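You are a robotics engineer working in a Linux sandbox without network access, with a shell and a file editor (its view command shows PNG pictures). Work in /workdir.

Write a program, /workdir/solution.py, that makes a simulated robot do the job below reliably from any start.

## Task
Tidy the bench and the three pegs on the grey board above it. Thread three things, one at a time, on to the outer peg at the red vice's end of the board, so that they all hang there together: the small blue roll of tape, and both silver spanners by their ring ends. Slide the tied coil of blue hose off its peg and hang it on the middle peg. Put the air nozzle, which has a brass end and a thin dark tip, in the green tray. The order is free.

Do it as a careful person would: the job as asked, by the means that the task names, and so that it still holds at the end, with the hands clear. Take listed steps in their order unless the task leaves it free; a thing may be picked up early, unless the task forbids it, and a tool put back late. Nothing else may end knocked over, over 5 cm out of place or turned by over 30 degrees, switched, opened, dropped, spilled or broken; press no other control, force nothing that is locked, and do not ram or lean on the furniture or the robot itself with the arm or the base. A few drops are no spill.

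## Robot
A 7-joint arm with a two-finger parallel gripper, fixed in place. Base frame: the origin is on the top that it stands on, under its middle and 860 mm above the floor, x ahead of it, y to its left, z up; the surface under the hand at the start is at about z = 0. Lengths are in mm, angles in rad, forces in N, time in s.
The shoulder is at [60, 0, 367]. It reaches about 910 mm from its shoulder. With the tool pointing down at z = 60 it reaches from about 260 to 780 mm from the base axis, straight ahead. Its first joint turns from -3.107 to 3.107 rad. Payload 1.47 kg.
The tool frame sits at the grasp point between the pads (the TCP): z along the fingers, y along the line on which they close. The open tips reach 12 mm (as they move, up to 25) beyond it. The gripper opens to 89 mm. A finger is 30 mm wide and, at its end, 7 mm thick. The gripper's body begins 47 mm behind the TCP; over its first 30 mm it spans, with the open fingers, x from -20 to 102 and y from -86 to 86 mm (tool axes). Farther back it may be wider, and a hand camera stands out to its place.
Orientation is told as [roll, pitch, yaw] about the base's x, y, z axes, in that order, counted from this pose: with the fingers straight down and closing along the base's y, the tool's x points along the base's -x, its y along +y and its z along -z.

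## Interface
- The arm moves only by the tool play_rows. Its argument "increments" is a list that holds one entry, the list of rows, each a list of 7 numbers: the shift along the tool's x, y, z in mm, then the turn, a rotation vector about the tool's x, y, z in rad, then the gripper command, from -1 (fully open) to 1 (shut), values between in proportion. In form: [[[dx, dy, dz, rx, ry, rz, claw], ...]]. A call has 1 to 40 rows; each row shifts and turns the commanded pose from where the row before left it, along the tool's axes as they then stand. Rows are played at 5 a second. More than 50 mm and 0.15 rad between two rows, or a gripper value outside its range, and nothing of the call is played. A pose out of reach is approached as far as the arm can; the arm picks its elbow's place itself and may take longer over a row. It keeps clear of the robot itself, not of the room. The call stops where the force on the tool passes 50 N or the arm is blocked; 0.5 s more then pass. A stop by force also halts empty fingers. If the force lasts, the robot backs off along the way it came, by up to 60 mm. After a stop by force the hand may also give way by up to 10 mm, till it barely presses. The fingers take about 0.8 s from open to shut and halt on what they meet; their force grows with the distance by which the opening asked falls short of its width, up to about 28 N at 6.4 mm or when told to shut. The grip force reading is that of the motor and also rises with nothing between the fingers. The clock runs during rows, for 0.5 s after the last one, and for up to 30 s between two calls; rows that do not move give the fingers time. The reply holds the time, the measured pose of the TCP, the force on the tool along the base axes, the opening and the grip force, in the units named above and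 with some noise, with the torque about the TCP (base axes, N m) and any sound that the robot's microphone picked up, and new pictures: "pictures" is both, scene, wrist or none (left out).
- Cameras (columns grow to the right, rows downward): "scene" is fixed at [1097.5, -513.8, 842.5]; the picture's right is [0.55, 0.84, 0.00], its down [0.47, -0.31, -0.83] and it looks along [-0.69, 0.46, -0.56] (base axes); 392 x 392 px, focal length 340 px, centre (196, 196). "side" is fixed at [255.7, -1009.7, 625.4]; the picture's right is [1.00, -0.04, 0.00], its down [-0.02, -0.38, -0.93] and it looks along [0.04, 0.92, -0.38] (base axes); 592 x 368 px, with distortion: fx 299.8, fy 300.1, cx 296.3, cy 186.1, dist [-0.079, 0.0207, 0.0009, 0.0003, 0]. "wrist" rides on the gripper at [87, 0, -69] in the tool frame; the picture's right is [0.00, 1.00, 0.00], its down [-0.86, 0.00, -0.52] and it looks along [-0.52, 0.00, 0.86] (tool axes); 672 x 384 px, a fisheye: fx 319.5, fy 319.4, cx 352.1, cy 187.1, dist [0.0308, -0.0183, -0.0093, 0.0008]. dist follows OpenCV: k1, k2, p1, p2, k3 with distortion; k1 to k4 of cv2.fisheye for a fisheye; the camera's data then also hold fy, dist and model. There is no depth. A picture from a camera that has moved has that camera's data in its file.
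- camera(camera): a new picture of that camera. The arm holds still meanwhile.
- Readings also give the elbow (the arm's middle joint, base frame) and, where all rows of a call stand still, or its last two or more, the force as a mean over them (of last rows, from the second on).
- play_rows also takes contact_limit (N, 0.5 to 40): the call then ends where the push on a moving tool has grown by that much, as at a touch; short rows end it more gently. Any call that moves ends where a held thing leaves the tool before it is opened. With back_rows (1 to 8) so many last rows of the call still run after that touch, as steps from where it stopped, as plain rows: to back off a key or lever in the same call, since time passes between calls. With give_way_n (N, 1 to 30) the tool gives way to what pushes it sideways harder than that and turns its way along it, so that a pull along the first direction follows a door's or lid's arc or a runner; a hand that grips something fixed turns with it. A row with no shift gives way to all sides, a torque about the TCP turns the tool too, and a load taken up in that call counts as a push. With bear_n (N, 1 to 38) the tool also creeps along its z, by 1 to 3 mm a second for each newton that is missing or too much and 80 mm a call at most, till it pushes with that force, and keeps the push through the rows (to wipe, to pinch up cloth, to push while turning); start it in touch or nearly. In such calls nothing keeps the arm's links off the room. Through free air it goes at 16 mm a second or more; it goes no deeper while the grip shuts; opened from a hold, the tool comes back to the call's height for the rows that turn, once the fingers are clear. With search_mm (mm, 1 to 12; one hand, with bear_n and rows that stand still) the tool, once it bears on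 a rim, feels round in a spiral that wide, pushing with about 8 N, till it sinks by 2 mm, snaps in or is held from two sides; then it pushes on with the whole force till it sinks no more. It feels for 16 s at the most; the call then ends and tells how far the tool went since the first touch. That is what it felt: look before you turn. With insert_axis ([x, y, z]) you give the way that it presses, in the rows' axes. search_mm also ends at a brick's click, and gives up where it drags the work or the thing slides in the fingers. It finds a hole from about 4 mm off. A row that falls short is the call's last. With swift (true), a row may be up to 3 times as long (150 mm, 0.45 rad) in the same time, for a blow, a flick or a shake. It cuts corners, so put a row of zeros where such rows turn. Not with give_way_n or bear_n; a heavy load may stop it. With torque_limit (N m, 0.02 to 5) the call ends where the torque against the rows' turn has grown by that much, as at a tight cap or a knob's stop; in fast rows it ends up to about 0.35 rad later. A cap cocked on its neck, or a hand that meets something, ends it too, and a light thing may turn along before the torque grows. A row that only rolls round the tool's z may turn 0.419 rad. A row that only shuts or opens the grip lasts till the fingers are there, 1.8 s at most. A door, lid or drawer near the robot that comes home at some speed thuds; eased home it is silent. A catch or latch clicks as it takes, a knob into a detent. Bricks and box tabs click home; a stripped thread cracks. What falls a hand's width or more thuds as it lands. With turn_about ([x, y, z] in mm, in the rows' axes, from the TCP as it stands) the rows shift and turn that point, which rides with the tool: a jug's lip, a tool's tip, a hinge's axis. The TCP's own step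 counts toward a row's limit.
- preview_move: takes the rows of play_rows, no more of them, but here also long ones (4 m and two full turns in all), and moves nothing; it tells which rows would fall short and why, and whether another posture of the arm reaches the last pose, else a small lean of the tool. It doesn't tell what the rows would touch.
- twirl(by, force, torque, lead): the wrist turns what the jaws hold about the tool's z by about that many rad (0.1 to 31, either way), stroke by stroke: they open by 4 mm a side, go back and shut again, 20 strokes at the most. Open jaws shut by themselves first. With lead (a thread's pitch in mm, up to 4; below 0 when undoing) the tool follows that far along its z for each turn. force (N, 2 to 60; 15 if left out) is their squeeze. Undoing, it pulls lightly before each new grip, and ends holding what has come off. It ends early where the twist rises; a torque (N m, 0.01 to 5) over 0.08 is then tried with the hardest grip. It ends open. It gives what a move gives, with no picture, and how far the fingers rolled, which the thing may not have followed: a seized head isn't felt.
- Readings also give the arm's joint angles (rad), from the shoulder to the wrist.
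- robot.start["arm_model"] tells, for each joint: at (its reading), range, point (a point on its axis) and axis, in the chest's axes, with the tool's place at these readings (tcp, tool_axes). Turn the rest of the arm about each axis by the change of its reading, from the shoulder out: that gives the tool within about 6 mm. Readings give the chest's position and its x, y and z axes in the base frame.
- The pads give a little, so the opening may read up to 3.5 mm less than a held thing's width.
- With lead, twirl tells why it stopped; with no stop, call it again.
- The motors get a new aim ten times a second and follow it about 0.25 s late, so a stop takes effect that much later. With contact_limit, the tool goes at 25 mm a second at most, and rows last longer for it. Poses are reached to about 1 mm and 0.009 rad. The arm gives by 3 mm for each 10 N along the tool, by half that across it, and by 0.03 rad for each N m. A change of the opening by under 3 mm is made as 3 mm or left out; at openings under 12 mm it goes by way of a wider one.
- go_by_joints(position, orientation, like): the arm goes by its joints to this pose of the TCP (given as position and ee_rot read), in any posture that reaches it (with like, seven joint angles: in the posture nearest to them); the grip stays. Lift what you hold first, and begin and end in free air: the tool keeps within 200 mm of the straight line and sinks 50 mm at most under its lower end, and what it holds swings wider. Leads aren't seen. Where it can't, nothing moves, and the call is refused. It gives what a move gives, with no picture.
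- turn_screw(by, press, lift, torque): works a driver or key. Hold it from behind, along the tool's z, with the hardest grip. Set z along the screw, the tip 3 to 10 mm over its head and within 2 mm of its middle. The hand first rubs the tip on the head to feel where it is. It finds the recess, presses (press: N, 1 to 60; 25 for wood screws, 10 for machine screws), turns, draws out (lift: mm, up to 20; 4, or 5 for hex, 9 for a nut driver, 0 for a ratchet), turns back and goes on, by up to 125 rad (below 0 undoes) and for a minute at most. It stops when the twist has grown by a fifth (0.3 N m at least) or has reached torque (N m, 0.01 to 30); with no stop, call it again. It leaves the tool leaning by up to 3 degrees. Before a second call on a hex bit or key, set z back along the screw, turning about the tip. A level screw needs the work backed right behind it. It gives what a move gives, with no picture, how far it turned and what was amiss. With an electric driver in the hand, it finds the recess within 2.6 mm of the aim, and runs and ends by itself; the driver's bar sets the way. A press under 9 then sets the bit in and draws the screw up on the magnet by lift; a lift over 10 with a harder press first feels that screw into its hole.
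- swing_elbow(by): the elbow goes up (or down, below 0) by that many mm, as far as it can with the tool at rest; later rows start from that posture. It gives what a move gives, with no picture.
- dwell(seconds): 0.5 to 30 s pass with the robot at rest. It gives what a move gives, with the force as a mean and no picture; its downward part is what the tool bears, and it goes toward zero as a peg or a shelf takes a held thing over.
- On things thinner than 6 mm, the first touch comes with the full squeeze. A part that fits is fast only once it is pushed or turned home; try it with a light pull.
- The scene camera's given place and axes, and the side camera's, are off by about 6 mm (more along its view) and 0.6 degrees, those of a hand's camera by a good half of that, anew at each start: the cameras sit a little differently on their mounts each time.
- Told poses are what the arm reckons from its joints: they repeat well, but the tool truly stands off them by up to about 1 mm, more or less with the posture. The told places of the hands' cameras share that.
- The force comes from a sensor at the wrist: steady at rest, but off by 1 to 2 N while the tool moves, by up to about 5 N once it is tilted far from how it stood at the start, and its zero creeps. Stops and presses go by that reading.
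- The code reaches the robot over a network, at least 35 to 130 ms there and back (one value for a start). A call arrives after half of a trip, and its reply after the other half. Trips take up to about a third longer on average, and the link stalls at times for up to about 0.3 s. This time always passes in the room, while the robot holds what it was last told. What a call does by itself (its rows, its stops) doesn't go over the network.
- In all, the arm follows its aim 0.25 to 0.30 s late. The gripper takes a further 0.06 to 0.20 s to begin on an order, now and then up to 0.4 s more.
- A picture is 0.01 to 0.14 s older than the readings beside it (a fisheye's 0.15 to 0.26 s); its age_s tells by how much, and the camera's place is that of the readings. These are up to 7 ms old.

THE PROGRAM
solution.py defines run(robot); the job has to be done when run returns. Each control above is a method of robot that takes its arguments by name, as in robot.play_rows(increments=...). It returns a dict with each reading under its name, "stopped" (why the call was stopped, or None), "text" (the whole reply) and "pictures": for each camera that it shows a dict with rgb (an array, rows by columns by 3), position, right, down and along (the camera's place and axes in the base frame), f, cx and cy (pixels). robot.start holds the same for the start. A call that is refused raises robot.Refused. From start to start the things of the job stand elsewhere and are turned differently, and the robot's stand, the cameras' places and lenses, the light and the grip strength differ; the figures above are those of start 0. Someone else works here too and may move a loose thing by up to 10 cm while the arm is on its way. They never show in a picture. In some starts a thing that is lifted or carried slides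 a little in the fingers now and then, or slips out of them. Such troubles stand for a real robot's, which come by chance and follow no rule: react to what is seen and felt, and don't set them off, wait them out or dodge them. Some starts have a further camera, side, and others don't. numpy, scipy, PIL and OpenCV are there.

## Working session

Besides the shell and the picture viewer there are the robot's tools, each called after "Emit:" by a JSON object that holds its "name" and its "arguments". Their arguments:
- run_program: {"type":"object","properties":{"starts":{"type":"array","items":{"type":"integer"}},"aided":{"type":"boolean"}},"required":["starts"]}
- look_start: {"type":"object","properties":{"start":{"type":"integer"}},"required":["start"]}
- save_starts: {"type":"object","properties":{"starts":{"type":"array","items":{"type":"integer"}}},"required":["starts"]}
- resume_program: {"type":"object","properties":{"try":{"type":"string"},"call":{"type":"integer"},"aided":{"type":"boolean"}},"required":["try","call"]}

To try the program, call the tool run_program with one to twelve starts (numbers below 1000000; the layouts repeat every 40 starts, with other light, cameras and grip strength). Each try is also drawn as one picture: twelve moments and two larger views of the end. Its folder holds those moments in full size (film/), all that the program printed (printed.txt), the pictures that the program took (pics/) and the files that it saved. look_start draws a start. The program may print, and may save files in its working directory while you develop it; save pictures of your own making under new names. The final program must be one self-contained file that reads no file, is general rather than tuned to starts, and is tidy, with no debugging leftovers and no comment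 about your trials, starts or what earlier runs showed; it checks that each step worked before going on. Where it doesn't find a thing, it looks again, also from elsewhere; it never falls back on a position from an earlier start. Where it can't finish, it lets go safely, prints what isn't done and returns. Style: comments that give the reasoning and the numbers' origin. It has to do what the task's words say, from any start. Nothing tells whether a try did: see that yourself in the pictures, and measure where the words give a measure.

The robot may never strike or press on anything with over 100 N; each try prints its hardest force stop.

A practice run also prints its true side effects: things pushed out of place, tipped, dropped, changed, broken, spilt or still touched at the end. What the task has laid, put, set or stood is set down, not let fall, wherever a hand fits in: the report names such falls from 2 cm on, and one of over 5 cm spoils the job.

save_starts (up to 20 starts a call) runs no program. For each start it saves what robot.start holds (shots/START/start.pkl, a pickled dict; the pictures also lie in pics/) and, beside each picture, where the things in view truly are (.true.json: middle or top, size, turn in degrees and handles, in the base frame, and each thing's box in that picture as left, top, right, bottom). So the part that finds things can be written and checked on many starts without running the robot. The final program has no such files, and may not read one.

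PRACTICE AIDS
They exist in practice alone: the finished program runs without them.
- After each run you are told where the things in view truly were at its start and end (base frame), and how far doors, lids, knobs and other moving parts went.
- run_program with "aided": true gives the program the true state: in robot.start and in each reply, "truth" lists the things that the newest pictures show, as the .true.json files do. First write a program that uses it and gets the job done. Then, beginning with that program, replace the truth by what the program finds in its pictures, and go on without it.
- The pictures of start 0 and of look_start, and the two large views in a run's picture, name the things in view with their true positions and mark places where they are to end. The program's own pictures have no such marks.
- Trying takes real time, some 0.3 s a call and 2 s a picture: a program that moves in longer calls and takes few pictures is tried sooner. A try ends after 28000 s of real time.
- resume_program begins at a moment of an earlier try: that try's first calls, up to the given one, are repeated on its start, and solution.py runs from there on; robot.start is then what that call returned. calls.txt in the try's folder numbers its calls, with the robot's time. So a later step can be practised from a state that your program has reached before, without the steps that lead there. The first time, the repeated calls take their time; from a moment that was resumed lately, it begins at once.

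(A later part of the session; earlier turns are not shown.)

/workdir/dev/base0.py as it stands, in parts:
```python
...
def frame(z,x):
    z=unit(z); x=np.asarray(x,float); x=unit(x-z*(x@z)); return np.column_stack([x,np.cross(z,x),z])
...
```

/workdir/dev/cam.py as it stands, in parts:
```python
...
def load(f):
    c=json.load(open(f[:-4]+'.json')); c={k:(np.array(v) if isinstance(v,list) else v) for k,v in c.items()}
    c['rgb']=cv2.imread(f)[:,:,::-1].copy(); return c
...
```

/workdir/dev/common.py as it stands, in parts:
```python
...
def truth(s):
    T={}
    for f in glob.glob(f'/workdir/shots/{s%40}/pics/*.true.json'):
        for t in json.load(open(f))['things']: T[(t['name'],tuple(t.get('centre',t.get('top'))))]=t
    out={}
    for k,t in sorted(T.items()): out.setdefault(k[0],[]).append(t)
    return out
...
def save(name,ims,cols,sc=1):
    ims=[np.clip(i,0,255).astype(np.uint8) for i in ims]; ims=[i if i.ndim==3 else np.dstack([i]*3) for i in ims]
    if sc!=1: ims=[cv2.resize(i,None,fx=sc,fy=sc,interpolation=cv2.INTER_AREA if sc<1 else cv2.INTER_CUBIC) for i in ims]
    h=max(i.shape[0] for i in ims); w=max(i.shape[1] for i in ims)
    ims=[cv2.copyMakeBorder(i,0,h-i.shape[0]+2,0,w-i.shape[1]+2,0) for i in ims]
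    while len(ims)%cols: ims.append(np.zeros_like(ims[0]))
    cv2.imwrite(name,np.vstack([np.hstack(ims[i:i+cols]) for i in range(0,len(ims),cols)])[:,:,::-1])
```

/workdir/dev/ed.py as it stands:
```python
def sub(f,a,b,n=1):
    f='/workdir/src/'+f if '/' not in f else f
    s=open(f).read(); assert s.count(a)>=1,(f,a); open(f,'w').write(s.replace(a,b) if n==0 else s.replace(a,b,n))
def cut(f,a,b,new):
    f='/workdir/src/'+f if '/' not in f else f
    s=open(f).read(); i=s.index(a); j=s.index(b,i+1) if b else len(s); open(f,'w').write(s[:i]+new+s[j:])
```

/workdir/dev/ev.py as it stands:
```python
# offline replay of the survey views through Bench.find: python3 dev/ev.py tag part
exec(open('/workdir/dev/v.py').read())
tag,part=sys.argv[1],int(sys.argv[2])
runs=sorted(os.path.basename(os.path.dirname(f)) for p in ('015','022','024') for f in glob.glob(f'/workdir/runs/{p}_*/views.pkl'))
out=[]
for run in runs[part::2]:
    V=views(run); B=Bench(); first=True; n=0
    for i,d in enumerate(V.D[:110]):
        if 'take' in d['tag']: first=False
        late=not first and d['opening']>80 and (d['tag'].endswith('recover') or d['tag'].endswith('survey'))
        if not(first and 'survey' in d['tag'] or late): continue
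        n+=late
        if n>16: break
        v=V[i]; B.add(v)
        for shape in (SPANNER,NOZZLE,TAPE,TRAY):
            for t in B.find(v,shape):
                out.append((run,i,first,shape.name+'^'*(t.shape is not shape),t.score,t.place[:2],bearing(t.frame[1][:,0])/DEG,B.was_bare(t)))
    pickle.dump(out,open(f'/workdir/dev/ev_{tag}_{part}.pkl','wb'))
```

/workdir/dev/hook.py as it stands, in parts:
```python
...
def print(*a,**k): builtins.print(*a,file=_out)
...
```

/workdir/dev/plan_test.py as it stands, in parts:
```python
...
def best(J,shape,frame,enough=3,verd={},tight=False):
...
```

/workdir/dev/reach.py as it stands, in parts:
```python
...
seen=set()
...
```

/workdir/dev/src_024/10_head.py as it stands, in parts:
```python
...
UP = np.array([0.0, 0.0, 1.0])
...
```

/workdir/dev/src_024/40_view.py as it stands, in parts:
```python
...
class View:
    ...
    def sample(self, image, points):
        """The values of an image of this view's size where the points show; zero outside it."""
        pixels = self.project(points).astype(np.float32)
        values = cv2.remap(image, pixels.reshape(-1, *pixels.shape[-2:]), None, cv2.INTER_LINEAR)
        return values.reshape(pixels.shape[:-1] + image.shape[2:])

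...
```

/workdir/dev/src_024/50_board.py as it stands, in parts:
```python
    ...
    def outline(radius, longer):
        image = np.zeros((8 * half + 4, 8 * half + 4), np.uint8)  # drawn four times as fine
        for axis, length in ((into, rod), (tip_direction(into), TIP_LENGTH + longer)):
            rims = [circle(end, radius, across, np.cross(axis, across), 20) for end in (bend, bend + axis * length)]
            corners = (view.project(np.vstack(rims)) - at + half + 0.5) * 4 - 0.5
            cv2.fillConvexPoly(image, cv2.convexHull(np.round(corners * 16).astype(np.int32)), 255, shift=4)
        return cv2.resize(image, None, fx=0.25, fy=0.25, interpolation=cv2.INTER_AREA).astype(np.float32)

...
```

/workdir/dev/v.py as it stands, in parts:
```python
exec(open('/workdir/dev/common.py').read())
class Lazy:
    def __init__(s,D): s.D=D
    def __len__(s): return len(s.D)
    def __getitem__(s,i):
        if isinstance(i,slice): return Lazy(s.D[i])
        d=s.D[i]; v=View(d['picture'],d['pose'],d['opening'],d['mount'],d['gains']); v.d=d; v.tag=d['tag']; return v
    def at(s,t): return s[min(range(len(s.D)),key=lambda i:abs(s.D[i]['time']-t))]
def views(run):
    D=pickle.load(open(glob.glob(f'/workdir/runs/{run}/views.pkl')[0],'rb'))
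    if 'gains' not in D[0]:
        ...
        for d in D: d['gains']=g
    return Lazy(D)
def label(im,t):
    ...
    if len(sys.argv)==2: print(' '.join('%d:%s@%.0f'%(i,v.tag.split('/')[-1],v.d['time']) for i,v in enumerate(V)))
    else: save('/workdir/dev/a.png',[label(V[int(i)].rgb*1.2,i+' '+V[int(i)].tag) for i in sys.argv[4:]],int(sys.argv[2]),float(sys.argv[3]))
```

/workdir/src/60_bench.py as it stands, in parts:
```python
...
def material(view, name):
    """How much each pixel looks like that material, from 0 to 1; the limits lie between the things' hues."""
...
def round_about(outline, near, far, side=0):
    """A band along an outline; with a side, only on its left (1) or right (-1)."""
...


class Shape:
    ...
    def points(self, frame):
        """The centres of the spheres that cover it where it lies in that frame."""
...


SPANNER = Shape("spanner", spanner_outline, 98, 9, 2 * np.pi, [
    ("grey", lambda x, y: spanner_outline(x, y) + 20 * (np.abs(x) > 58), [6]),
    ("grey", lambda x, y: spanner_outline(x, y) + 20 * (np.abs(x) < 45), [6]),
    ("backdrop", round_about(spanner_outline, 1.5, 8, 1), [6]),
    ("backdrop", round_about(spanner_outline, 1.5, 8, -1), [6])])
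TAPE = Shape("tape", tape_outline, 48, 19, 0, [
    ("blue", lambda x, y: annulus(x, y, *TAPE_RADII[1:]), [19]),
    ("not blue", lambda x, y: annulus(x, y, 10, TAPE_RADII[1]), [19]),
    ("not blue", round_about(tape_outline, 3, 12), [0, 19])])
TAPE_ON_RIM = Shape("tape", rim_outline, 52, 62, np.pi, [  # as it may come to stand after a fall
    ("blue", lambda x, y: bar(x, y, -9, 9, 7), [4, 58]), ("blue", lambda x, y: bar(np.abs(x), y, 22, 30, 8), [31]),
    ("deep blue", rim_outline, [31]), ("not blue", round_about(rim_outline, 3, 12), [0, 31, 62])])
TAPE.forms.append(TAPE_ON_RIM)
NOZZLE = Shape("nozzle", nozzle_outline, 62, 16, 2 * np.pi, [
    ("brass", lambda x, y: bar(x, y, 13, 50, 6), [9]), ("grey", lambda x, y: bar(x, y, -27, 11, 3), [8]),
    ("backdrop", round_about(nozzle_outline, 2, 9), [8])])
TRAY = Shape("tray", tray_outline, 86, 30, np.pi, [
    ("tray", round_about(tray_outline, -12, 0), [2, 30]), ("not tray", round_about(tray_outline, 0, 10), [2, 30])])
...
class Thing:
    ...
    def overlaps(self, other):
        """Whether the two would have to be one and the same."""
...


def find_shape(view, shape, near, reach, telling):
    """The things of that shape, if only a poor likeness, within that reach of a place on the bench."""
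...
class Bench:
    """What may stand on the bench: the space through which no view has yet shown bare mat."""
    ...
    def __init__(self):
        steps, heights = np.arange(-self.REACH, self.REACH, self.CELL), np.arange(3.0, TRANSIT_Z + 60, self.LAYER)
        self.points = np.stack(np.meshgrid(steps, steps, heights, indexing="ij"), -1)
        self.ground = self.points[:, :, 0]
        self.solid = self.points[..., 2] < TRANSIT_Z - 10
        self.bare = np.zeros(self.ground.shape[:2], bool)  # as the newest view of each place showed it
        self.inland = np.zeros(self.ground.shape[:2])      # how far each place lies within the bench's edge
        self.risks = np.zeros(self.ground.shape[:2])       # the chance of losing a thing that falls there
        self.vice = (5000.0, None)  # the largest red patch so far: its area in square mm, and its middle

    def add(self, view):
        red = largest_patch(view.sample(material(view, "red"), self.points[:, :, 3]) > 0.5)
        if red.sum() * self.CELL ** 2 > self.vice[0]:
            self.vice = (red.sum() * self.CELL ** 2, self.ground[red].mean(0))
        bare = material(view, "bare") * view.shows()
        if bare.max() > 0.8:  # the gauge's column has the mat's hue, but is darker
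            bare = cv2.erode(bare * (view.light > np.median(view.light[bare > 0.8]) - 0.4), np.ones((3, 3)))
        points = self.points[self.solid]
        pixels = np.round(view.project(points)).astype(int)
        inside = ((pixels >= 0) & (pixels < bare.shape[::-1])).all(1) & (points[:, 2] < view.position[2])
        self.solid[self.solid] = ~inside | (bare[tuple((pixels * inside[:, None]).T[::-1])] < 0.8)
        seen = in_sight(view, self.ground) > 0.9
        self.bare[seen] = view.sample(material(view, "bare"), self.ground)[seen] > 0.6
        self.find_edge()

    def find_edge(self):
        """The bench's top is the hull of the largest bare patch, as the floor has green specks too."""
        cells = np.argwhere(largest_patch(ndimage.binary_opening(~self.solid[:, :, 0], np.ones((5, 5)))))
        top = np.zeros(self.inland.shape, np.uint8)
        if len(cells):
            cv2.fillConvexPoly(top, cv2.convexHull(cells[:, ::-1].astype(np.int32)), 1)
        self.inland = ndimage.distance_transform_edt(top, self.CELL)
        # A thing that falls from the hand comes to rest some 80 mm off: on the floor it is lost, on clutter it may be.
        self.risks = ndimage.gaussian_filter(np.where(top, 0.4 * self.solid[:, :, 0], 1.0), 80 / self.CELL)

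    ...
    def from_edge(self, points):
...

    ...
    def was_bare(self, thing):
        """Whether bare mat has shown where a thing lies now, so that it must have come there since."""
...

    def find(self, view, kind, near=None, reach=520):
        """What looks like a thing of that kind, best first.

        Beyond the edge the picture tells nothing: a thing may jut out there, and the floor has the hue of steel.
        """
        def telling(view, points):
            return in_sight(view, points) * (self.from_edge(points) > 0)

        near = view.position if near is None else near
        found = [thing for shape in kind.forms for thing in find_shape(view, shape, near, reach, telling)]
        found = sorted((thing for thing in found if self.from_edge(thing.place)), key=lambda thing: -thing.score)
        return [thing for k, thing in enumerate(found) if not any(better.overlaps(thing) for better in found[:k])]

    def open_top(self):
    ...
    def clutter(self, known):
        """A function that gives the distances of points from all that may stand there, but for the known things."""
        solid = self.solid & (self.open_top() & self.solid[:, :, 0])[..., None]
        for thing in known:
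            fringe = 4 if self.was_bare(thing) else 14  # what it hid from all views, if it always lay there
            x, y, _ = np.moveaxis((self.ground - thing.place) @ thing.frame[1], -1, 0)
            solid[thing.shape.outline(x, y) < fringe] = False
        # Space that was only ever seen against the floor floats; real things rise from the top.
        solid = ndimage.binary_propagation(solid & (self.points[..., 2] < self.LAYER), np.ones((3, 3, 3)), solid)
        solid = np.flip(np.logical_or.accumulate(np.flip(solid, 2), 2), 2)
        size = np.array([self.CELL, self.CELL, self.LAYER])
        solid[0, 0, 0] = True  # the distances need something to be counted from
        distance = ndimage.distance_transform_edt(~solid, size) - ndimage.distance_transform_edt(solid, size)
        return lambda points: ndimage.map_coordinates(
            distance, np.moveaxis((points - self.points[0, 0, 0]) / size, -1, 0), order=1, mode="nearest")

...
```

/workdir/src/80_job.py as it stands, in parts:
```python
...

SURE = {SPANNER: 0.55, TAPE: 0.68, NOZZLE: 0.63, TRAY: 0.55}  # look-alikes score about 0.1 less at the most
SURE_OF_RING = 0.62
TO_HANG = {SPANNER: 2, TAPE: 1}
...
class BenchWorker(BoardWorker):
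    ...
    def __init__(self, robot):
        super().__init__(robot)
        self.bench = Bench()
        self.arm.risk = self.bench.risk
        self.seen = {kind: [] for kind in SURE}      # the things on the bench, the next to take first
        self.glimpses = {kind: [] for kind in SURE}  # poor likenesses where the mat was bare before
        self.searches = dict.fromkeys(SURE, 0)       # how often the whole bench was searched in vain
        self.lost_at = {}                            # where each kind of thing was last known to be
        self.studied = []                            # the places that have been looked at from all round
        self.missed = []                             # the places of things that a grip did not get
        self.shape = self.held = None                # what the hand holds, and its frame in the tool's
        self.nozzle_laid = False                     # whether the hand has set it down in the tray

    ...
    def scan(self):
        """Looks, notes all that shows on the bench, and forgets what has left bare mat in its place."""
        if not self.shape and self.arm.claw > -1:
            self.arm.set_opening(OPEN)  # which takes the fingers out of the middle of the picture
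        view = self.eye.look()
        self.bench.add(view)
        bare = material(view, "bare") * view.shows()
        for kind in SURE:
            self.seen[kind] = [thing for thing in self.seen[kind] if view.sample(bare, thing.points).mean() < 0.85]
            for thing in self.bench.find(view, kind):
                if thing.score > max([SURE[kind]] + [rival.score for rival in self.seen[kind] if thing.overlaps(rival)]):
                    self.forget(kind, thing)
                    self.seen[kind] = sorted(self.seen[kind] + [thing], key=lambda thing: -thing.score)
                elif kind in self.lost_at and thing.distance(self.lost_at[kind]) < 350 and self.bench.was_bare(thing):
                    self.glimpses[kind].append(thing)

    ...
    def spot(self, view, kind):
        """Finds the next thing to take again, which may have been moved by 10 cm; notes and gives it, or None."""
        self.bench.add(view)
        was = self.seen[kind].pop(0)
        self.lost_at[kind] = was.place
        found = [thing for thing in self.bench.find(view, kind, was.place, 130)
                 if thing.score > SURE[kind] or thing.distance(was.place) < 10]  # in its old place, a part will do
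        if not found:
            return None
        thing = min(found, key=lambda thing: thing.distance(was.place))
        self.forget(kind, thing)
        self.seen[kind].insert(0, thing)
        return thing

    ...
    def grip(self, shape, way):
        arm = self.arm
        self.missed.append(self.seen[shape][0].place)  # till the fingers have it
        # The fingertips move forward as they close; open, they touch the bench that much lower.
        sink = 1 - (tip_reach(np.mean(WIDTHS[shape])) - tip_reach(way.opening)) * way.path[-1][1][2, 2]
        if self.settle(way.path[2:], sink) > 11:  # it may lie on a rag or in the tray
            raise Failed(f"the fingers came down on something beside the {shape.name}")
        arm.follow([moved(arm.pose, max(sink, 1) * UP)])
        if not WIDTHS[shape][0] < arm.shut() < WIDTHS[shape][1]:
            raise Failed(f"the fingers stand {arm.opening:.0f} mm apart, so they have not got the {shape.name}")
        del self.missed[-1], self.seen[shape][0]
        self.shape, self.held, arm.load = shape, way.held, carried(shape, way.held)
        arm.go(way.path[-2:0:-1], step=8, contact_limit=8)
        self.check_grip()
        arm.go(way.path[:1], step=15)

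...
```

```bash
cd /workdir; cat > dev/evr.py <<'E'
exec(open('/workdir/dev/common.py').read())
R=sum((pickle.load(open(f,'rb')) for f in glob.glob(f'/workdir/dev/ev_{sys.argv[1]}_*.pkl')),[])
print(len({r[0] for r in R}),'runs')
TR={}
for name in ('spanner','nozzle','tape','tape^','tray'):
    T=[];F=[];best={};late=[]
    for run,i,first,n,sc,p,a,bare in R:
        s=int(run.split('start')[1])
        if s not in TR: TR[s]=truth(s)
        tr=[np.array(t.get('centre',t.get('top'))[:2]) for k,ts in TR[s].items() if name.strip('^') in k for t in ts]
        for k in range(len(tr)): best.setdefault((run,k),0)
        if n!=name or not tr: continue
        k=min(range(len(tr)),key=lambda k:np.linalg.norm(tr[k]-p))
        if np.linalg.norm(tr[k]-p)<30:
            T.append(sc)
            if first: best[run,k]=max(best[run,k],sc)
        else: (F if first else late).append((round(sc,2),run[1:3]+'_'+run[9:],i,p.round().astype(int).tolist()))
    print(name,'true',len(T),np.percentile(T,[5,10,25,50,75,100]) if T else '','best of each',sorted((round(v,2),k) for k,v in best.items())[:4])
    print('   false',sorted(F,reverse=True)[:8])
    if name=='tape^': print('   late',sorted(late,reverse=True)[:30])
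E
pgrep -f ev.py; python3 dev/evr.py g
```

```text
9719
9721
31 runs
spanner true 307 [0.54 0.6  0.77 0.87 0.91 0.96] best of each [(0.82, ('022_start74', 0)), (0.83, ('024_start72', 0)), (0.86, ('022_start61', 1)), (0.87, ('024_start46', 1))]
   false [(0.46, '15_40', 16, [377, 137]), (0.45, '22_67', 17, [186, -156]), (0.44, '22_49', 18, [167, 365]), (0.43, '24_72', 24, [172, 365]), (0.43, '24_70', 18, [170, 364]), (0.43, '15_73', 17, [167, 367]), (0.42, '24_60', 19, [166, 366]), (0.42, '22_58', 17, [167, 364])]
nozzle true 102 [0.42 0.75 0.88 0.93 0.96 0.99] best of each [(0.75, ('022_start74', 0)), (0.77, ('015_start45', 0)), (0.9, ('022_start50', 0)), (0.92, ('015_start42', 0))]
   false [(0.72, '15_50', 14, [452, 374]), (0.7, '22_50', 14, [451, 375]), (0.63, '22_50', 16, [453, 376]), (0.63, '15_50', 16, [454, 376]), (0.58, '22_50', 15, [451, 373]), (0.53, '15_50', 15, [452, 372]), (0.51, '15_40', 16, [588, 53]), (0.5, '15_40', 15, [580, 54])]
tape true 192 [0.39 0.48 0.81 0.85 0.87 0.9 ] best of each [(0.82, ('015_start66', 0)), (0.85, ('015_start45', 0)), (0.85, ('022_start67', 0)), (0.86, ('015_start41', 0))]
   false [(0.54, '15_73', 17, [316, 452]), (0.53, '15_41', 18, [248, 451]), (0.52, '22_58', 17, [315, 450]), (0.52, '22_54', 16, [314, 448]), (0.52, '22_50', 16, [379, 453]), (0.51, '24_72', 24, [314, 449]), (0.51, '24_70', 18, [312, 449]), (0.51, '24_60', 19, [311, 451])]
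tape^ true 6 [0.84 0.84 0.84 0.92 1.   1.  ] best of each [(0, ('015_start40', 0)), (0, ('015_start41', 0)), (0, ('015_start42', 0)), (0, ('015_start43', 0))]
   false [(0.56, '15_40', 14, [641, -415]), (0.55, '15_43', 14, [642, -416]), (0.48, '22_61', 16, [857, 159]), (0.48, '15_44', 15, [643, -416]), (0.43, '22_67', 22, [794, 309]), (0.42, '15_64', 15, [640, -416]), (0.38, '15_69', 15, [852, -69]), (0.38, '15_42', 16, [749, 160])]
   late [(1.0, '24_62', 62, [263, 106]), (0.99, '24_62', 56, [261, 110]), (0.98, '24_62', 57, [262, 106]), (0.79, '24_46', 66, [-38, 603]), (0.77, '22_55', 64, [-101, 404]), (0.76, '24_62', 70, [-35, 607]), (0.76, '22_59', 49, [40, 603]), (0.75, '22_55', 63, [41, 604]), (0.74, '15_45', 79, [-32, 395]), (0.72, '15_63', 48, [109, 602]), (0.7, '15_63', 40, [-27, 390]), (0.69, '15_63', 49, [-40, 405]), (0.68, '24_62', 69, [-163, 365]), (0.67, '24_62', 68, [-256, 558]), (0.65, '15_63', 40, [16, 485]), (0.61, '24_62', 70, [-65, 374]), (0.6, '24_46', 66, [47, 637]), (0.6, '22_59', 52, [-11, 425]), (0.6, '22_46', 57, [678, -154]), (0.59, '22_55', 63, [148, 638]), (0.57, '24_62', 70, [42, 637]), (0.56, '22_74', 44, [570, -352]), (0.56, '15_63', 48, [-61, 607]), (0.55, '22_59', 49, [151, 639]), (0.55, '22_55', 63, [-102, 343]), (0.55, '15_45', 53, [12, 490]), (0.55, '15_40', 28, [645, -420]), (0.52, '24_46', 66, [-158, 346]), (0.52, '15_69', 44, [855, 157]), (0.49, '24_46', 66, [-68, 368])]
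tray true 251 [0.57 0.62 0.68 0.76 0.83 0.9 ] best of each [(0, ('024_start76', 0)), (0.8, ('015_start63', 0)), (0.82, ('022_start67', 0)), (0.83, ('015_start45', 0))]
   false [(0.46, '24_76', 18, [69, -57]), (0.46, '24_60', 16, [74, 160]), (0.46, '22_74', 18, [69, -57]), (0.46, '22_58', 14, [74, 159]), (0.46, '22_52', 16, [75, -52]), (0.46, '22_48', 15, [74, 159]), (0.46, '22_46', 15, [74, 160]), (0.46, '15_64', 17, [69, -57])]
```

```bash
cd /workdir; grep -m3 "seen {\|spot tray" runs/024_start76/log.txt | cut -c1-330; cat > dev/t.py <<'E'
exec(open('/workdir/dev/v.py').read())
print({k:[t.get('centre') for t in v] for k,v in truth(76).items() if 'tray' in k})
V=views('024_start76'); B=Bench(); ims=[]
for i,d in enumerate(V.D[:30]):
    if 'take' in d['tag']: break
    if 'survey' in d['tag']:
        v=V[i]; B.add(v); print(i,[(round(t.score,2),t.place[:2].round(),B.from_edge(t.place)) for t in find_shape(v,TRAY,v.position,520,in_sight)],[(round(t.score,2),t.place[:2].round()) for t in B.find(v,TRAY)])
        ims.append(label(v.rgb*1.2,str(i)))
save('/workdir/dev/a.png',ims[:5]+[cv2.resize((B.inland>0)*120.+~B.solid[:,:,0]*120,(384,384))],3,0.66)
E
python3 dev/t.py
```

```text
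 178.6  seen {'spanner': ['0.95 [ 472.7 -258.6    0. ]/-44', '0.93 [224.  -37.3   0. ]/-136'], 'tape': ['0.88 [ 259.6 -112.9    0. ]/0'], 'nozzle': ['0.96 [ 616.1 -139.4    0. ]/-19'], 'tray': ['0.88 [ 434.8 -551.     0. ]/-1']} vice (np.float64(28992.0), array([ 824.6, -192.9,    3. ]))
 223.6   spot tray [ 434.8 -551.     0. ]/-1 -> [ 436.1 -550.4    0. ]/-1 0.71
 233.4   spot tray [ 436.1 -550.4    0. ]/-1 -> [ 435.5 -551.2    0. ]/-0 0.80
{'green pass tray': [[436.0, -551.0, 15.0]]}
15 [(0.48, array([ 437., -532.]), np.float64(8.0)), (0.42, array([ 61., -79.]), np.float64(0.0)), (0.41, array([  4., -96.]), np.float64(0.0)), (0.41, array([61., 98.]), np.float64(0.0))] []
16 [(0.45, array([ 436., -533.]), np.float64(8.0)), (0.41, array([ 528., -226.]), np.float64(232.0)), (0.4, array([1016.,  -17.]), np.float64(0.0)), (0.41, array([1018., -141.]), np.float64(0.0))] [(0.41, array([ 528., -226.])), (0.4, array([ 277., -107.])), (0.4, array([277., 120.])), (0.4, array([278.,  30.]))]
17 [(0.85, array([ 436., -552.]), np.float64(0.0)), (0.41, array([ 868., -560.]), np.float64(0.0)), (0.4, array([ 596., -833.]), np.float64(0.0)), (0.41, array([ 767., -642.]), np.float64(0.0))] [(0.42, array([ 437., -498.])), (0.41, array([ 180., -194.])), (0.41, array([ 261., -113.]))]
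18 [(0.46, array([ 69., -57.]), np.float64(68.35202996254024)), (0.46, array([ 74., -52.]), np.float64(68.35202996254024)), (0.41, array([ 69., 206.]), np.float64(0.0)), (0.41, array([69., 80.]), np.float64(11.313708498984761))] [(0.46, array([ 69., -57.])), (0.41, array([69., 80.]))]
19 [(0.73, array([ 434., -553.]), np.float64(0.0)), (0.42, array([ 95., -43.]), np.float64(86.16263691415206)), (0.41, array([106.,   6.]), np.float64(73.7563556583431)), (0.41, array([ 442., -500.]), np.float64(53.665631459994955))] [(0.42, array([ 95., -43.])), (0.41, array([106.,  93.]))]
20 [(0.88, array([ 435., -551.]), np.float64(0.0)), (0.4, array([  45., -957.]), np.float64(0.0)), (0.4, array([  63., -218.]), np.float64(45.254833995939045)), (0.4, array([ -78., -958.]), np.float64(0.0))] [(0.44, array([ 436., -498.])), (0.4, array([ 173., -217.])), (0.4, array([ 473., -281.]))]
```

View /workdir/dev/a.png

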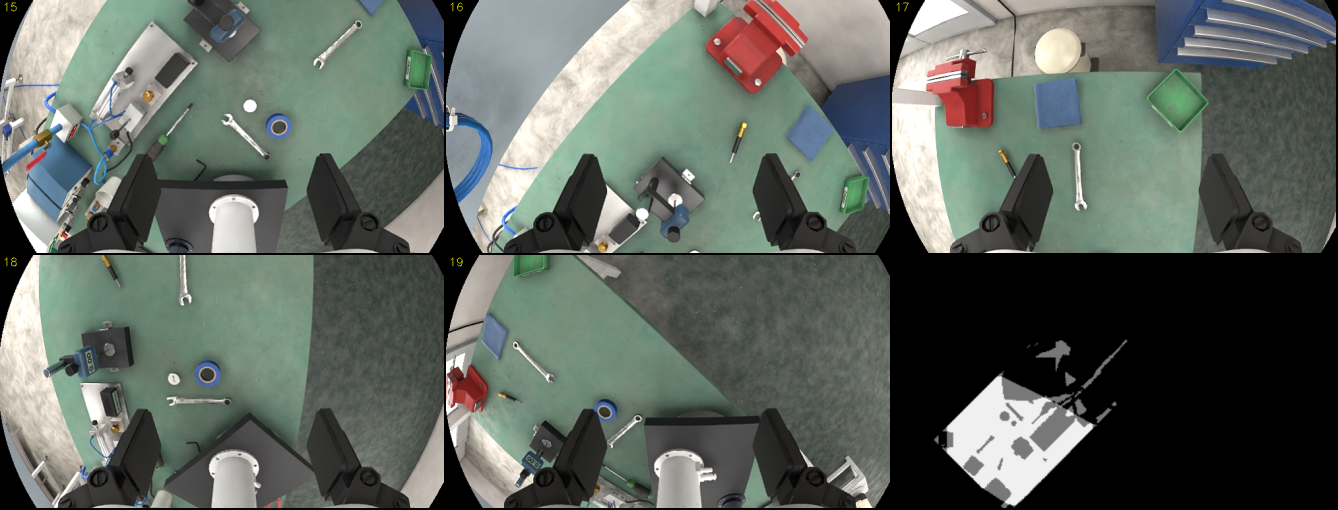

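```bash
cd /workdir; pkill -f ev.py; cat > dev/e.py <<'E'
exec(open('/workdir/dev/ed.py').read())
B='60_bench.py'
sub(B,'''        self.inland = np.zeros(self.ground.shape[:2])      # how''','''        self.green = np.zeros(self.ground.shape[:2], bool)  # the tray, which may cover a corner of the top
        self.inland = np.zeros(self.ground.shape[:2])      # how''')
sub(B,'''        self.find_edge()
''','''        self.green |= seen & (view.sample(material(view, "tray"), self.points[:, :, [0, 2]]).min(2) > 0.5)
        self.find_edge()
''')
sub(B,'ndimage.binary_opening(~self.solid[:, :, 0], np.ones((5, 5)))','ndimage.binary_opening(~self.solid[:, :, 0] | self.green, np.ones((5, 5)))')
sub(B,'''("deep blue", rim_outline, [31]), ("not blue", round_about(rim_outline, 3, 12), [0, 31, 62])])''','''("deep blue", rim_outline, [31]), ("not blue", round_about(rim_outline, 3, 12), [0, 31, 62]),
    ("backdrop", round_about(rim_outline, 8, 18), [31])])''')
E
python3 dev/e.py; python3 dev/t.py; cat > dev/t2.py <<'E'
exec(open('/workdir/dev/v.py').read())
for run,idx in (('024_start62',(56,57,60,62,68,69,70)),('024_start46',(52,53,54,55,56,66)),('022_start55',(63,64)),('022_start59',(49,52)),('015_start45',(79,)),('015_start63',(40,48,49)),('015_start40',(14,28)),('022_start46',(57,))):
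    V=views(run)
    for i in idx: v=V[i]; print(run,i,[(round(t.score,2),t.place[:2].round().tolist()) for t in find_shape(v,TAPE_ON_RIM,v.position,520,in_sight)])
E
python3 dev/t2.py
```

```text
{'green pass tray': [[436.0, -551.0, 15.0]]}
024_start62 56 [(0.99, [261.0, 110.0]), (0.5, [775.0, 24.0]), (0.48, [845.0, -71.0]), (0.41, [799.0, -29.0])]
024_start62 57 [(0.89, [263.0, 107.0]), (0.85, [601.0, -156.0]), (0.64, [747.0, -186.0]), (0.54, [774.0, -56.0])]
024_start62 60 [(0.88, [262.0, 107.0]), (0.87, [602.0, -156.0]), (0.65, [747.0, -188.0]), (0.54, [774.0, -57.0])]
024_start62 62 [(1.0, [263.0, 106.0]), (0.89, [615.0, -156.0]), (0.7, [831.0, -93.0]), (0.68, [-147.0, 390.0])]
024_start62 68 [(0.53, [-269.0, 559.0])]
024_start62 69 [(0.64, [-163.0, 365.0])]
024_start62 70 [(0.83, [-753.0, 250.0]), (0.78, [-745.0, 163.0]), (0.61, [-19.0, 612.0]), (0.59, [-656.0, 167.0])]
024_start46 52 [(1.0, [351.0, -74.0])]
024_start46 53 [(0.82, [357.0, -70.0])]
024_start46 54 [(0.82, [357.0, -76.0]), (0.31, [497.0, -250.0])]
024_start46 55 [(1.0, [353.0, -73.0])]
024_start46 56 [(0.85, [358.0, -69.0])]
024_start46 66 [(0.79, [-761.0, 253.0]), (0.73, [-747.0, 168.0]), (0.62, [-24.0, 608.0]), (0.52, [-158.0, 346.0])]
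022_start55 63 [(0.8, [-709.0, 248.0]), (0.73, [-698.0, 162.0]), (0.59, [53.0, 608.0]), (0.58, [-106.0, 346.0])]
022_start55 64 [(0.91, [678.0, -162.0]), (0.78, [-101.0, 404.0]), (0.53, [711.0, -292.0]), (0.48, [763.0, -335.0])]
022_start59 49 [(0.81, [-710.0, 249.0]), (0.74, [-699.0, 162.0]), (0.62, [54.0, 607.0]), (0.5, [-104.0, 344.0])]
022_start59 52 [(0.31, [-12.0, 426.0]), (0.32, [-97.0, 439.0])]
015_start45 79 [(0.91, [647.0, -152.0]), (0.8, [-31.0, 395.0]), (0.72, [687.0, -228.0]), (0.73, [-115.0, 373.0])]
015_start63 40 [(0.91, [658.0, -157.0]), (0.83, [-27.0, 388.0]), (0.67, [-78.0, 389.0]), (0.64, [699.0, -237.0])]
015_start63 48 [(0.81, [-662.0, 251.0]), (0.74, [-646.0, 165.0]), (0.6, [119.0, 605.0]), (0.41, [-574.0, 253.0])]
015_start63 49 [(0.91, [705.0, -180.0]), (0.82, [707.0, -226.0]), (0.68, [-40.0, 404.0]), (0.65, [-91.0, 432.0])]
015_start40 14 [(0.57, [706.0, -398.0]), (0.51, [641.0, -415.0]), (0.46, [612.0, -482.0])]
015_start40 28 [(0.48, [574.0, -520.0]), (0.43, [644.0, -418.0])]
022_start46 57 [(0.62, [678.0, -155.0]), (0.62, [923.0, -225.0]), (0.49, [774.0, -7.0]), (0.43, [845.0, -92.0])]Traceback (most recent call last):
  File "/workdir/dev/t.py", line 7, in <module>
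    v=V[i]; B.add(v); print(i,[(round(t.score,2),t.place[:2].round(),B.from_edge(t.place)) for t in find_shape(v,TRAY,v.position,520,in_sight)],[(round(t.score,2),t.place[:2].round()) for t in B.find(v,TRAY)])
            ~~~~~^^^
  File "/workdir/src/60_bench.py", line 285, in add
    self.green |= seen & (view.sample(material(view, "tray"), self.points[:, :, [0, 2]]).min(2) > 0.5)
                          ~~~~~~~~~~~^^^^^^^^^^^^^^^^^^^^^^^^^^^^^^^^^^^^^^^^^^^^^^^^^^^
  File "/workdir/src/40_view.py", line 60, in sample
    values = cv2.remap(image, pixels.reshape(-1, *pixels.shape[-2:]), None, cv2.INTER_LINEAR)
cv2.error: OpenCV(4.12.0) /io/opencv/modules/imgproc/src/imgwarp.cpp:1713: error: (-215:Assertion failed) dst.cols < SHRT_MAX && dst.rows < SHRT_MAX && src.cols < SHRT_MAX && src.rows < SHRT_MAX in function 'remap'
```

View /workdir/dev/a.png

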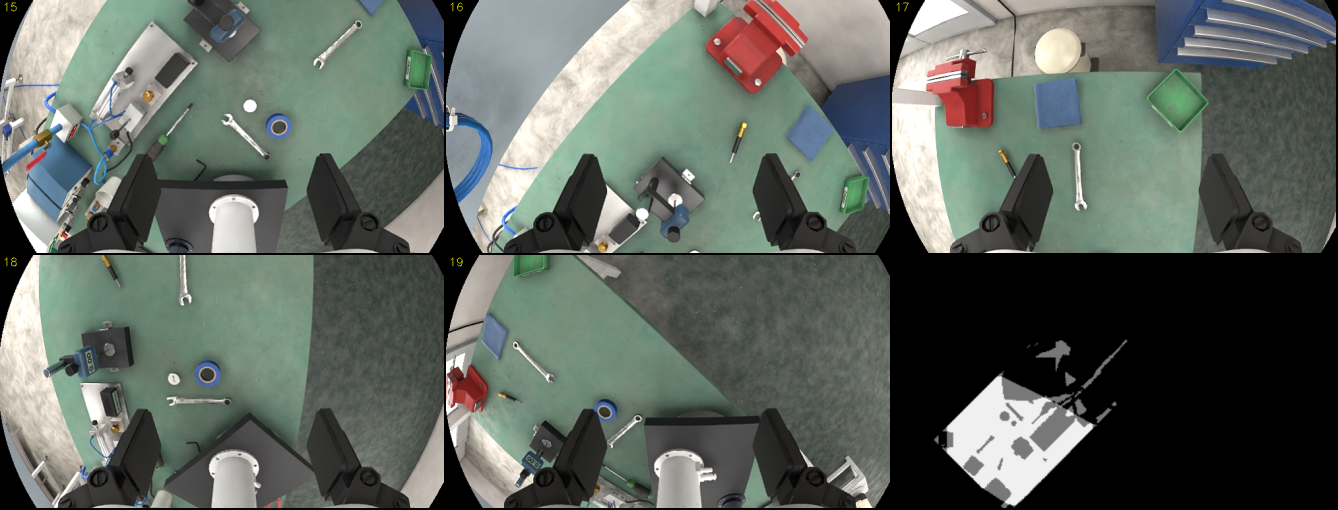

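```bash
cd /workdir; cat > dev/e.py <<'E'
exec(open('/workdir/dev/ed.py').read())
B='60_bench.py'
sub(B,'''        self.green |= seen & (view.sample(material(view, "tray"), self.points[:, :, [0, 2]]).min(2) > 0.5)
''','''        foot, rim = (view.sample(material(view, "tray"), self.ground + z * UP) for z in (0, TRAY.thickness))
        self.green |= seen & (np.minimum(foot, rim) > 0.5)
''')
sub(B,''', [0, 31, 62]),
    ("backdrop", round_about(rim_outline, 8, 18), [31])])''',''', [0, 31, 62])])''')
sub(B,'''        found = [thing for shape in kind.forms for thing in find_shape(view, shape, near, reach, telling)]
        found = sorted((thing for thing in found if self.from_edge(thing.place)), key=lambda thing: -thing.score)
''','''        found = [thing for shape in kind.forms for thing in find_shape(view, shape, near, reach, telling)
                 if self.from_edge(thing.place) and (shape is kind or self.was_bare(thing))]  # else it never fell
        found.sort(key=lambda thing: -thing.score)
''')
sub(B,'''        for thing in known:
            fringe = 4 if self.was_bare(thing) else 14  # what it hid from all views, if it always lay there
            x, y, _ = np.moveaxis((self.ground - thing.place) @ thing.frame[1], -1, 0)
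            solid[thing.shape.outline(x, y) < fringe] = False
''','''        for thing in known:
            solid[self.under(thing)] = False
''')
sub(B,'''    def find(self, view''','''    def under(self, thing):
        """The cells that a thing covers; if it has always lain there, also the fringe that it hid from all views."""
        x, y, _ = np.moveaxis((self.ground - thing.place) @ thing.frame[1], -1, 0)
        return thing.shape.outline(x, y) < (4 if self.was_bare(thing) else 14)

    def vacate(self, thing):
        self.solid[self.under(thing)] = False

    def find(self, view''')
sub('80_job.py','''        del self.missed[-1], self.seen[shape][0]
''','''        self.missed.pop()
        self.bench.vacate(self.seen[shape].pop(0))
''')
E
python3 dev/e.py; python3 dev/t.py 2>&1 | cut -c1-400; python3 - <<'E'
import pickle,glob
R=sum((pickle.load(open(f,'rb')) for f in glob.glob('/workdir/dev/ev_g_*.pkl')),[])
print([(round(r[4],2),r[0],r[1],r[5].round().tolist()) for r in sorted(R,key=lambda r:-r[4]) if r[3]=='tape^' and r[7]][:16])
E
```

```text
{'green pass tray': [[436.0, -551.0, 15.0]]}
15 [(0.48, array([ 437., -532.]), np.float64(8.0)), (0.42, array([ 61., -79.]), np.float64(0.0)), (0.41, array([  4., -96.]), np.float64(0.0)), (0.41, array([61., 98.]), np.float64(0.0))] []
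16 [(0.45, array([ 436., -533.]), np.float64(8.0)), (0.41, array([ 528., -226.]), np.float64(232.0)), (0.4, array([1016.,  -17.]), np.float64(0.0)), (0.41, array([1018., -141.]), np.float64(0.0))] [(0.41, array([ 528., -226.])), (0.4, array([ 277., -107.])), (0.4, array([277., 120.])), (0.4, array([278.,  30.]))]
17 [(0.85, array([ 436., -552.]), np.float64(48.0)), (0.41, array([ 868., -560.]), np.float64(0.0)), (0.4, array([ 596., -833.]), np.float64(0.0)), (0.41, array([ 767., -642.]), np.float64(0.0))] [(0.79, array([ 437., -552.])), (0.41, array([ 180., -194.])), (0.41, array([ 261., -113.])), (0.4, array([322., -39.]))]
18 [(0.46, array([ 69., -57.]), np.float64(68.35202996254024)), (0.46, array([ 74., -52.]), np.float64(68.35202996254024)), (0.41, array([ 69., 206.]), np.float64(0.0)), (0.41, array([69., 80.]), np.float64(11.313708498984761))] [(0.46, array([ 69., -57.])), (0.41, array([69., 80.]))]
19 [(0.73, array([ 434., -553.]), np.float64(48.0)), (0.42, array([ 95., -43.]), np.float64(86.16263691415206)), (0.41, array([106.,   6.]), np.float64(73.7563556583431)), (0.41, array([ 442., -500.]), np.float64(104.0))] [(0.73, array([ 434., -553.])), (0.42, array([ 95., -43.]))]
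20 [(0.88, array([ 435., -551.]), np.float64(56.0)), (0.4, array([  45., -957.]), np.float64(0.0)), (0.4, array([  63., -218.]), np.float64(45.254833995939045)), (0.4, array([ -78., -958.]), np.float64(0.0))] [(0.83, array([ 435., -551.])), (0.4, array([ 173., -217.])), (0.4, array([ 473., -281.]))]
[(1.0, '024_start62', 62, [263.0, 106.0]), (0.99, '024_start62', 56, [261.0, 110.0]), (0.98, '024_start62', 57, [262.0, 106.0]), (0.79, '024_start46', 66, [-38.0, 603.0]), (0.77, '022_start55', 64, [-101.0, 404.0]), (0.76, '024_start62', 70, [-35.0, 607.0]), (0.76, '022_start59', 49, [40.0, 603.0]), (0.75, '022_start55', 63, [41.0, 604.0]), (0.74, '015_start45', 79, [-32.0, 395.0]), (0.72, '015_start63', 48, [109.0, 602.0]), (0.69, '015_start63', 49, [-40.0, 405.0]), (0.68, '024_start62', 69, [-163.0, 365.0]), (0.6, '024_start46', 66, [47.0, 637.0]), (0.6, '022_start46', 57, [678.0, -154.0]), (0.59, '022_start55', 63, [148.0, 638.0]), (0.57, '024_start62', 70, [42.0, 637.0])]
```

```bash
cd /workdir; cat > dev/e.py <<'E'
exec(open('/workdir/dev/ed.py').read())
J='80_job.py'
sub(J,'''SURE = {SPANNER: 0.55, TAPE: 0.68, NOZZLE: 0.63, TRAY: 0.55}  # look-alikes score about 0.1 less at the most
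''','''KINDS = (SPANNER, TAPE, NOZZLE, TRAY)
SURE = {SPANNER: 0.55, TAPE: 0.68, TAPE_ON_RIM: 0.87, NOZZLE: 0.63, TRAY: 0.55}  # 0.1 above the best look-alikes
''')
sub(J,'for kind in SURE','for kind in KINDS',0)
sub(J,'dict.fromkeys(SURE, 0)       #','dict.fromkeys(KINDS, 0)       #')
sub(J,'''                if thing.score > max([SURE[kind]] + [rival.score for rival in self.seen[kind] if thing.overlaps(rival)]):
''','''                rivals = [rival.score for rival in self.seen[kind] if thing.overlaps(rival)]
                if thing.score > max([SURE[thing.shape], *rivals]):
''')
sub(J,'if thing.score > SURE[kind] or thing','if thing.score > SURE[thing.shape] or thing')
E
python3 dev/e.py; cat dev/reach.py; grep -n "Failed\|> recover" runs/024_start62/log.txt | tail -30 | head -5 | cut -c1-100; awk '$2>755 && $2<758' runs/024_start62/calls.txt;  awk '$2>717 && $2<720' runs/024_start46/calls.txt; awk '$2>805 && $2<808' runs/024_start72/calls.txt
```

```text
exec(open('/workdir/dev/plan_test.py').read().split("if __name__")[0])
seen=set()
for s in range(40):
    T={}
    for f in glob.glob(f'/workdir/shots/*/pics/*.true.json'):
        if int(f.split('/')[3])%40==s:
            for t in json.load(open(f))['things']: T[t['name']]=t
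    if 'right peg' not in T and 'middle peg' not in T: print(s,'unseen'); continue
    t=T.get('right peg') or T['middle peg']; a=t['yaw']*DEG; into=heading(a+np.pi/2); ac=heading(a)
    p=np.array(t['top'])+(0 if 'right peg' in T else 160*ac)-35*into-3*UP
    r=R(); r.start=start(s); J=Job(r); J.board=Board([p-320*ac,p-160*ac,p],into); J.peg=2; out=[]
    for shape,held,d in ((SPANNER,held_as(SPANNER,20,0,0),52),(SPANNER,held_as(SPANNER,20,0,0),39),(TAPE,held_as(TAPE,0,0,0),21)):
        W=J.ways_to_hang(shape,held,d); out.append('%.1f+%.1f(%d)'%(W[0].cost,W[0].postures[0][0],len(W[0].postures)) if W else 'NONE')
    J.coil=(p-320*ac+35*into-COIL_SAG*UP,into); W=J.choose(J.ways_for_coil(J.coil[0]+160*ac),J.room(near=True),enough=2)
    out.append('coil %.1f+%.1f'%(W[0].cost,W[0].postures[0][0]) if W else 'NONE')
    print(s,round(t['yaw']),round(p@ac),*out,flush=True)
141: 991.3    ! begin() Failed('the arm has no way there')
142: 991.3   ! take(tape ) Failed('the arm has no way there')
143: 991.3  ! hang(tape 1) Failed('the arm has no way there')
146: 993.3    ! begin() Failed('the arm has no way there')
147: 993.3   ! take(tape ) Failed('the arm has no way there')
431 756.4 s play_rows
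390 717.8 s play_rows
449 805.1 s go_by_joints
450 806.1 s go_by_joints
451 807.0 s play_rows
```

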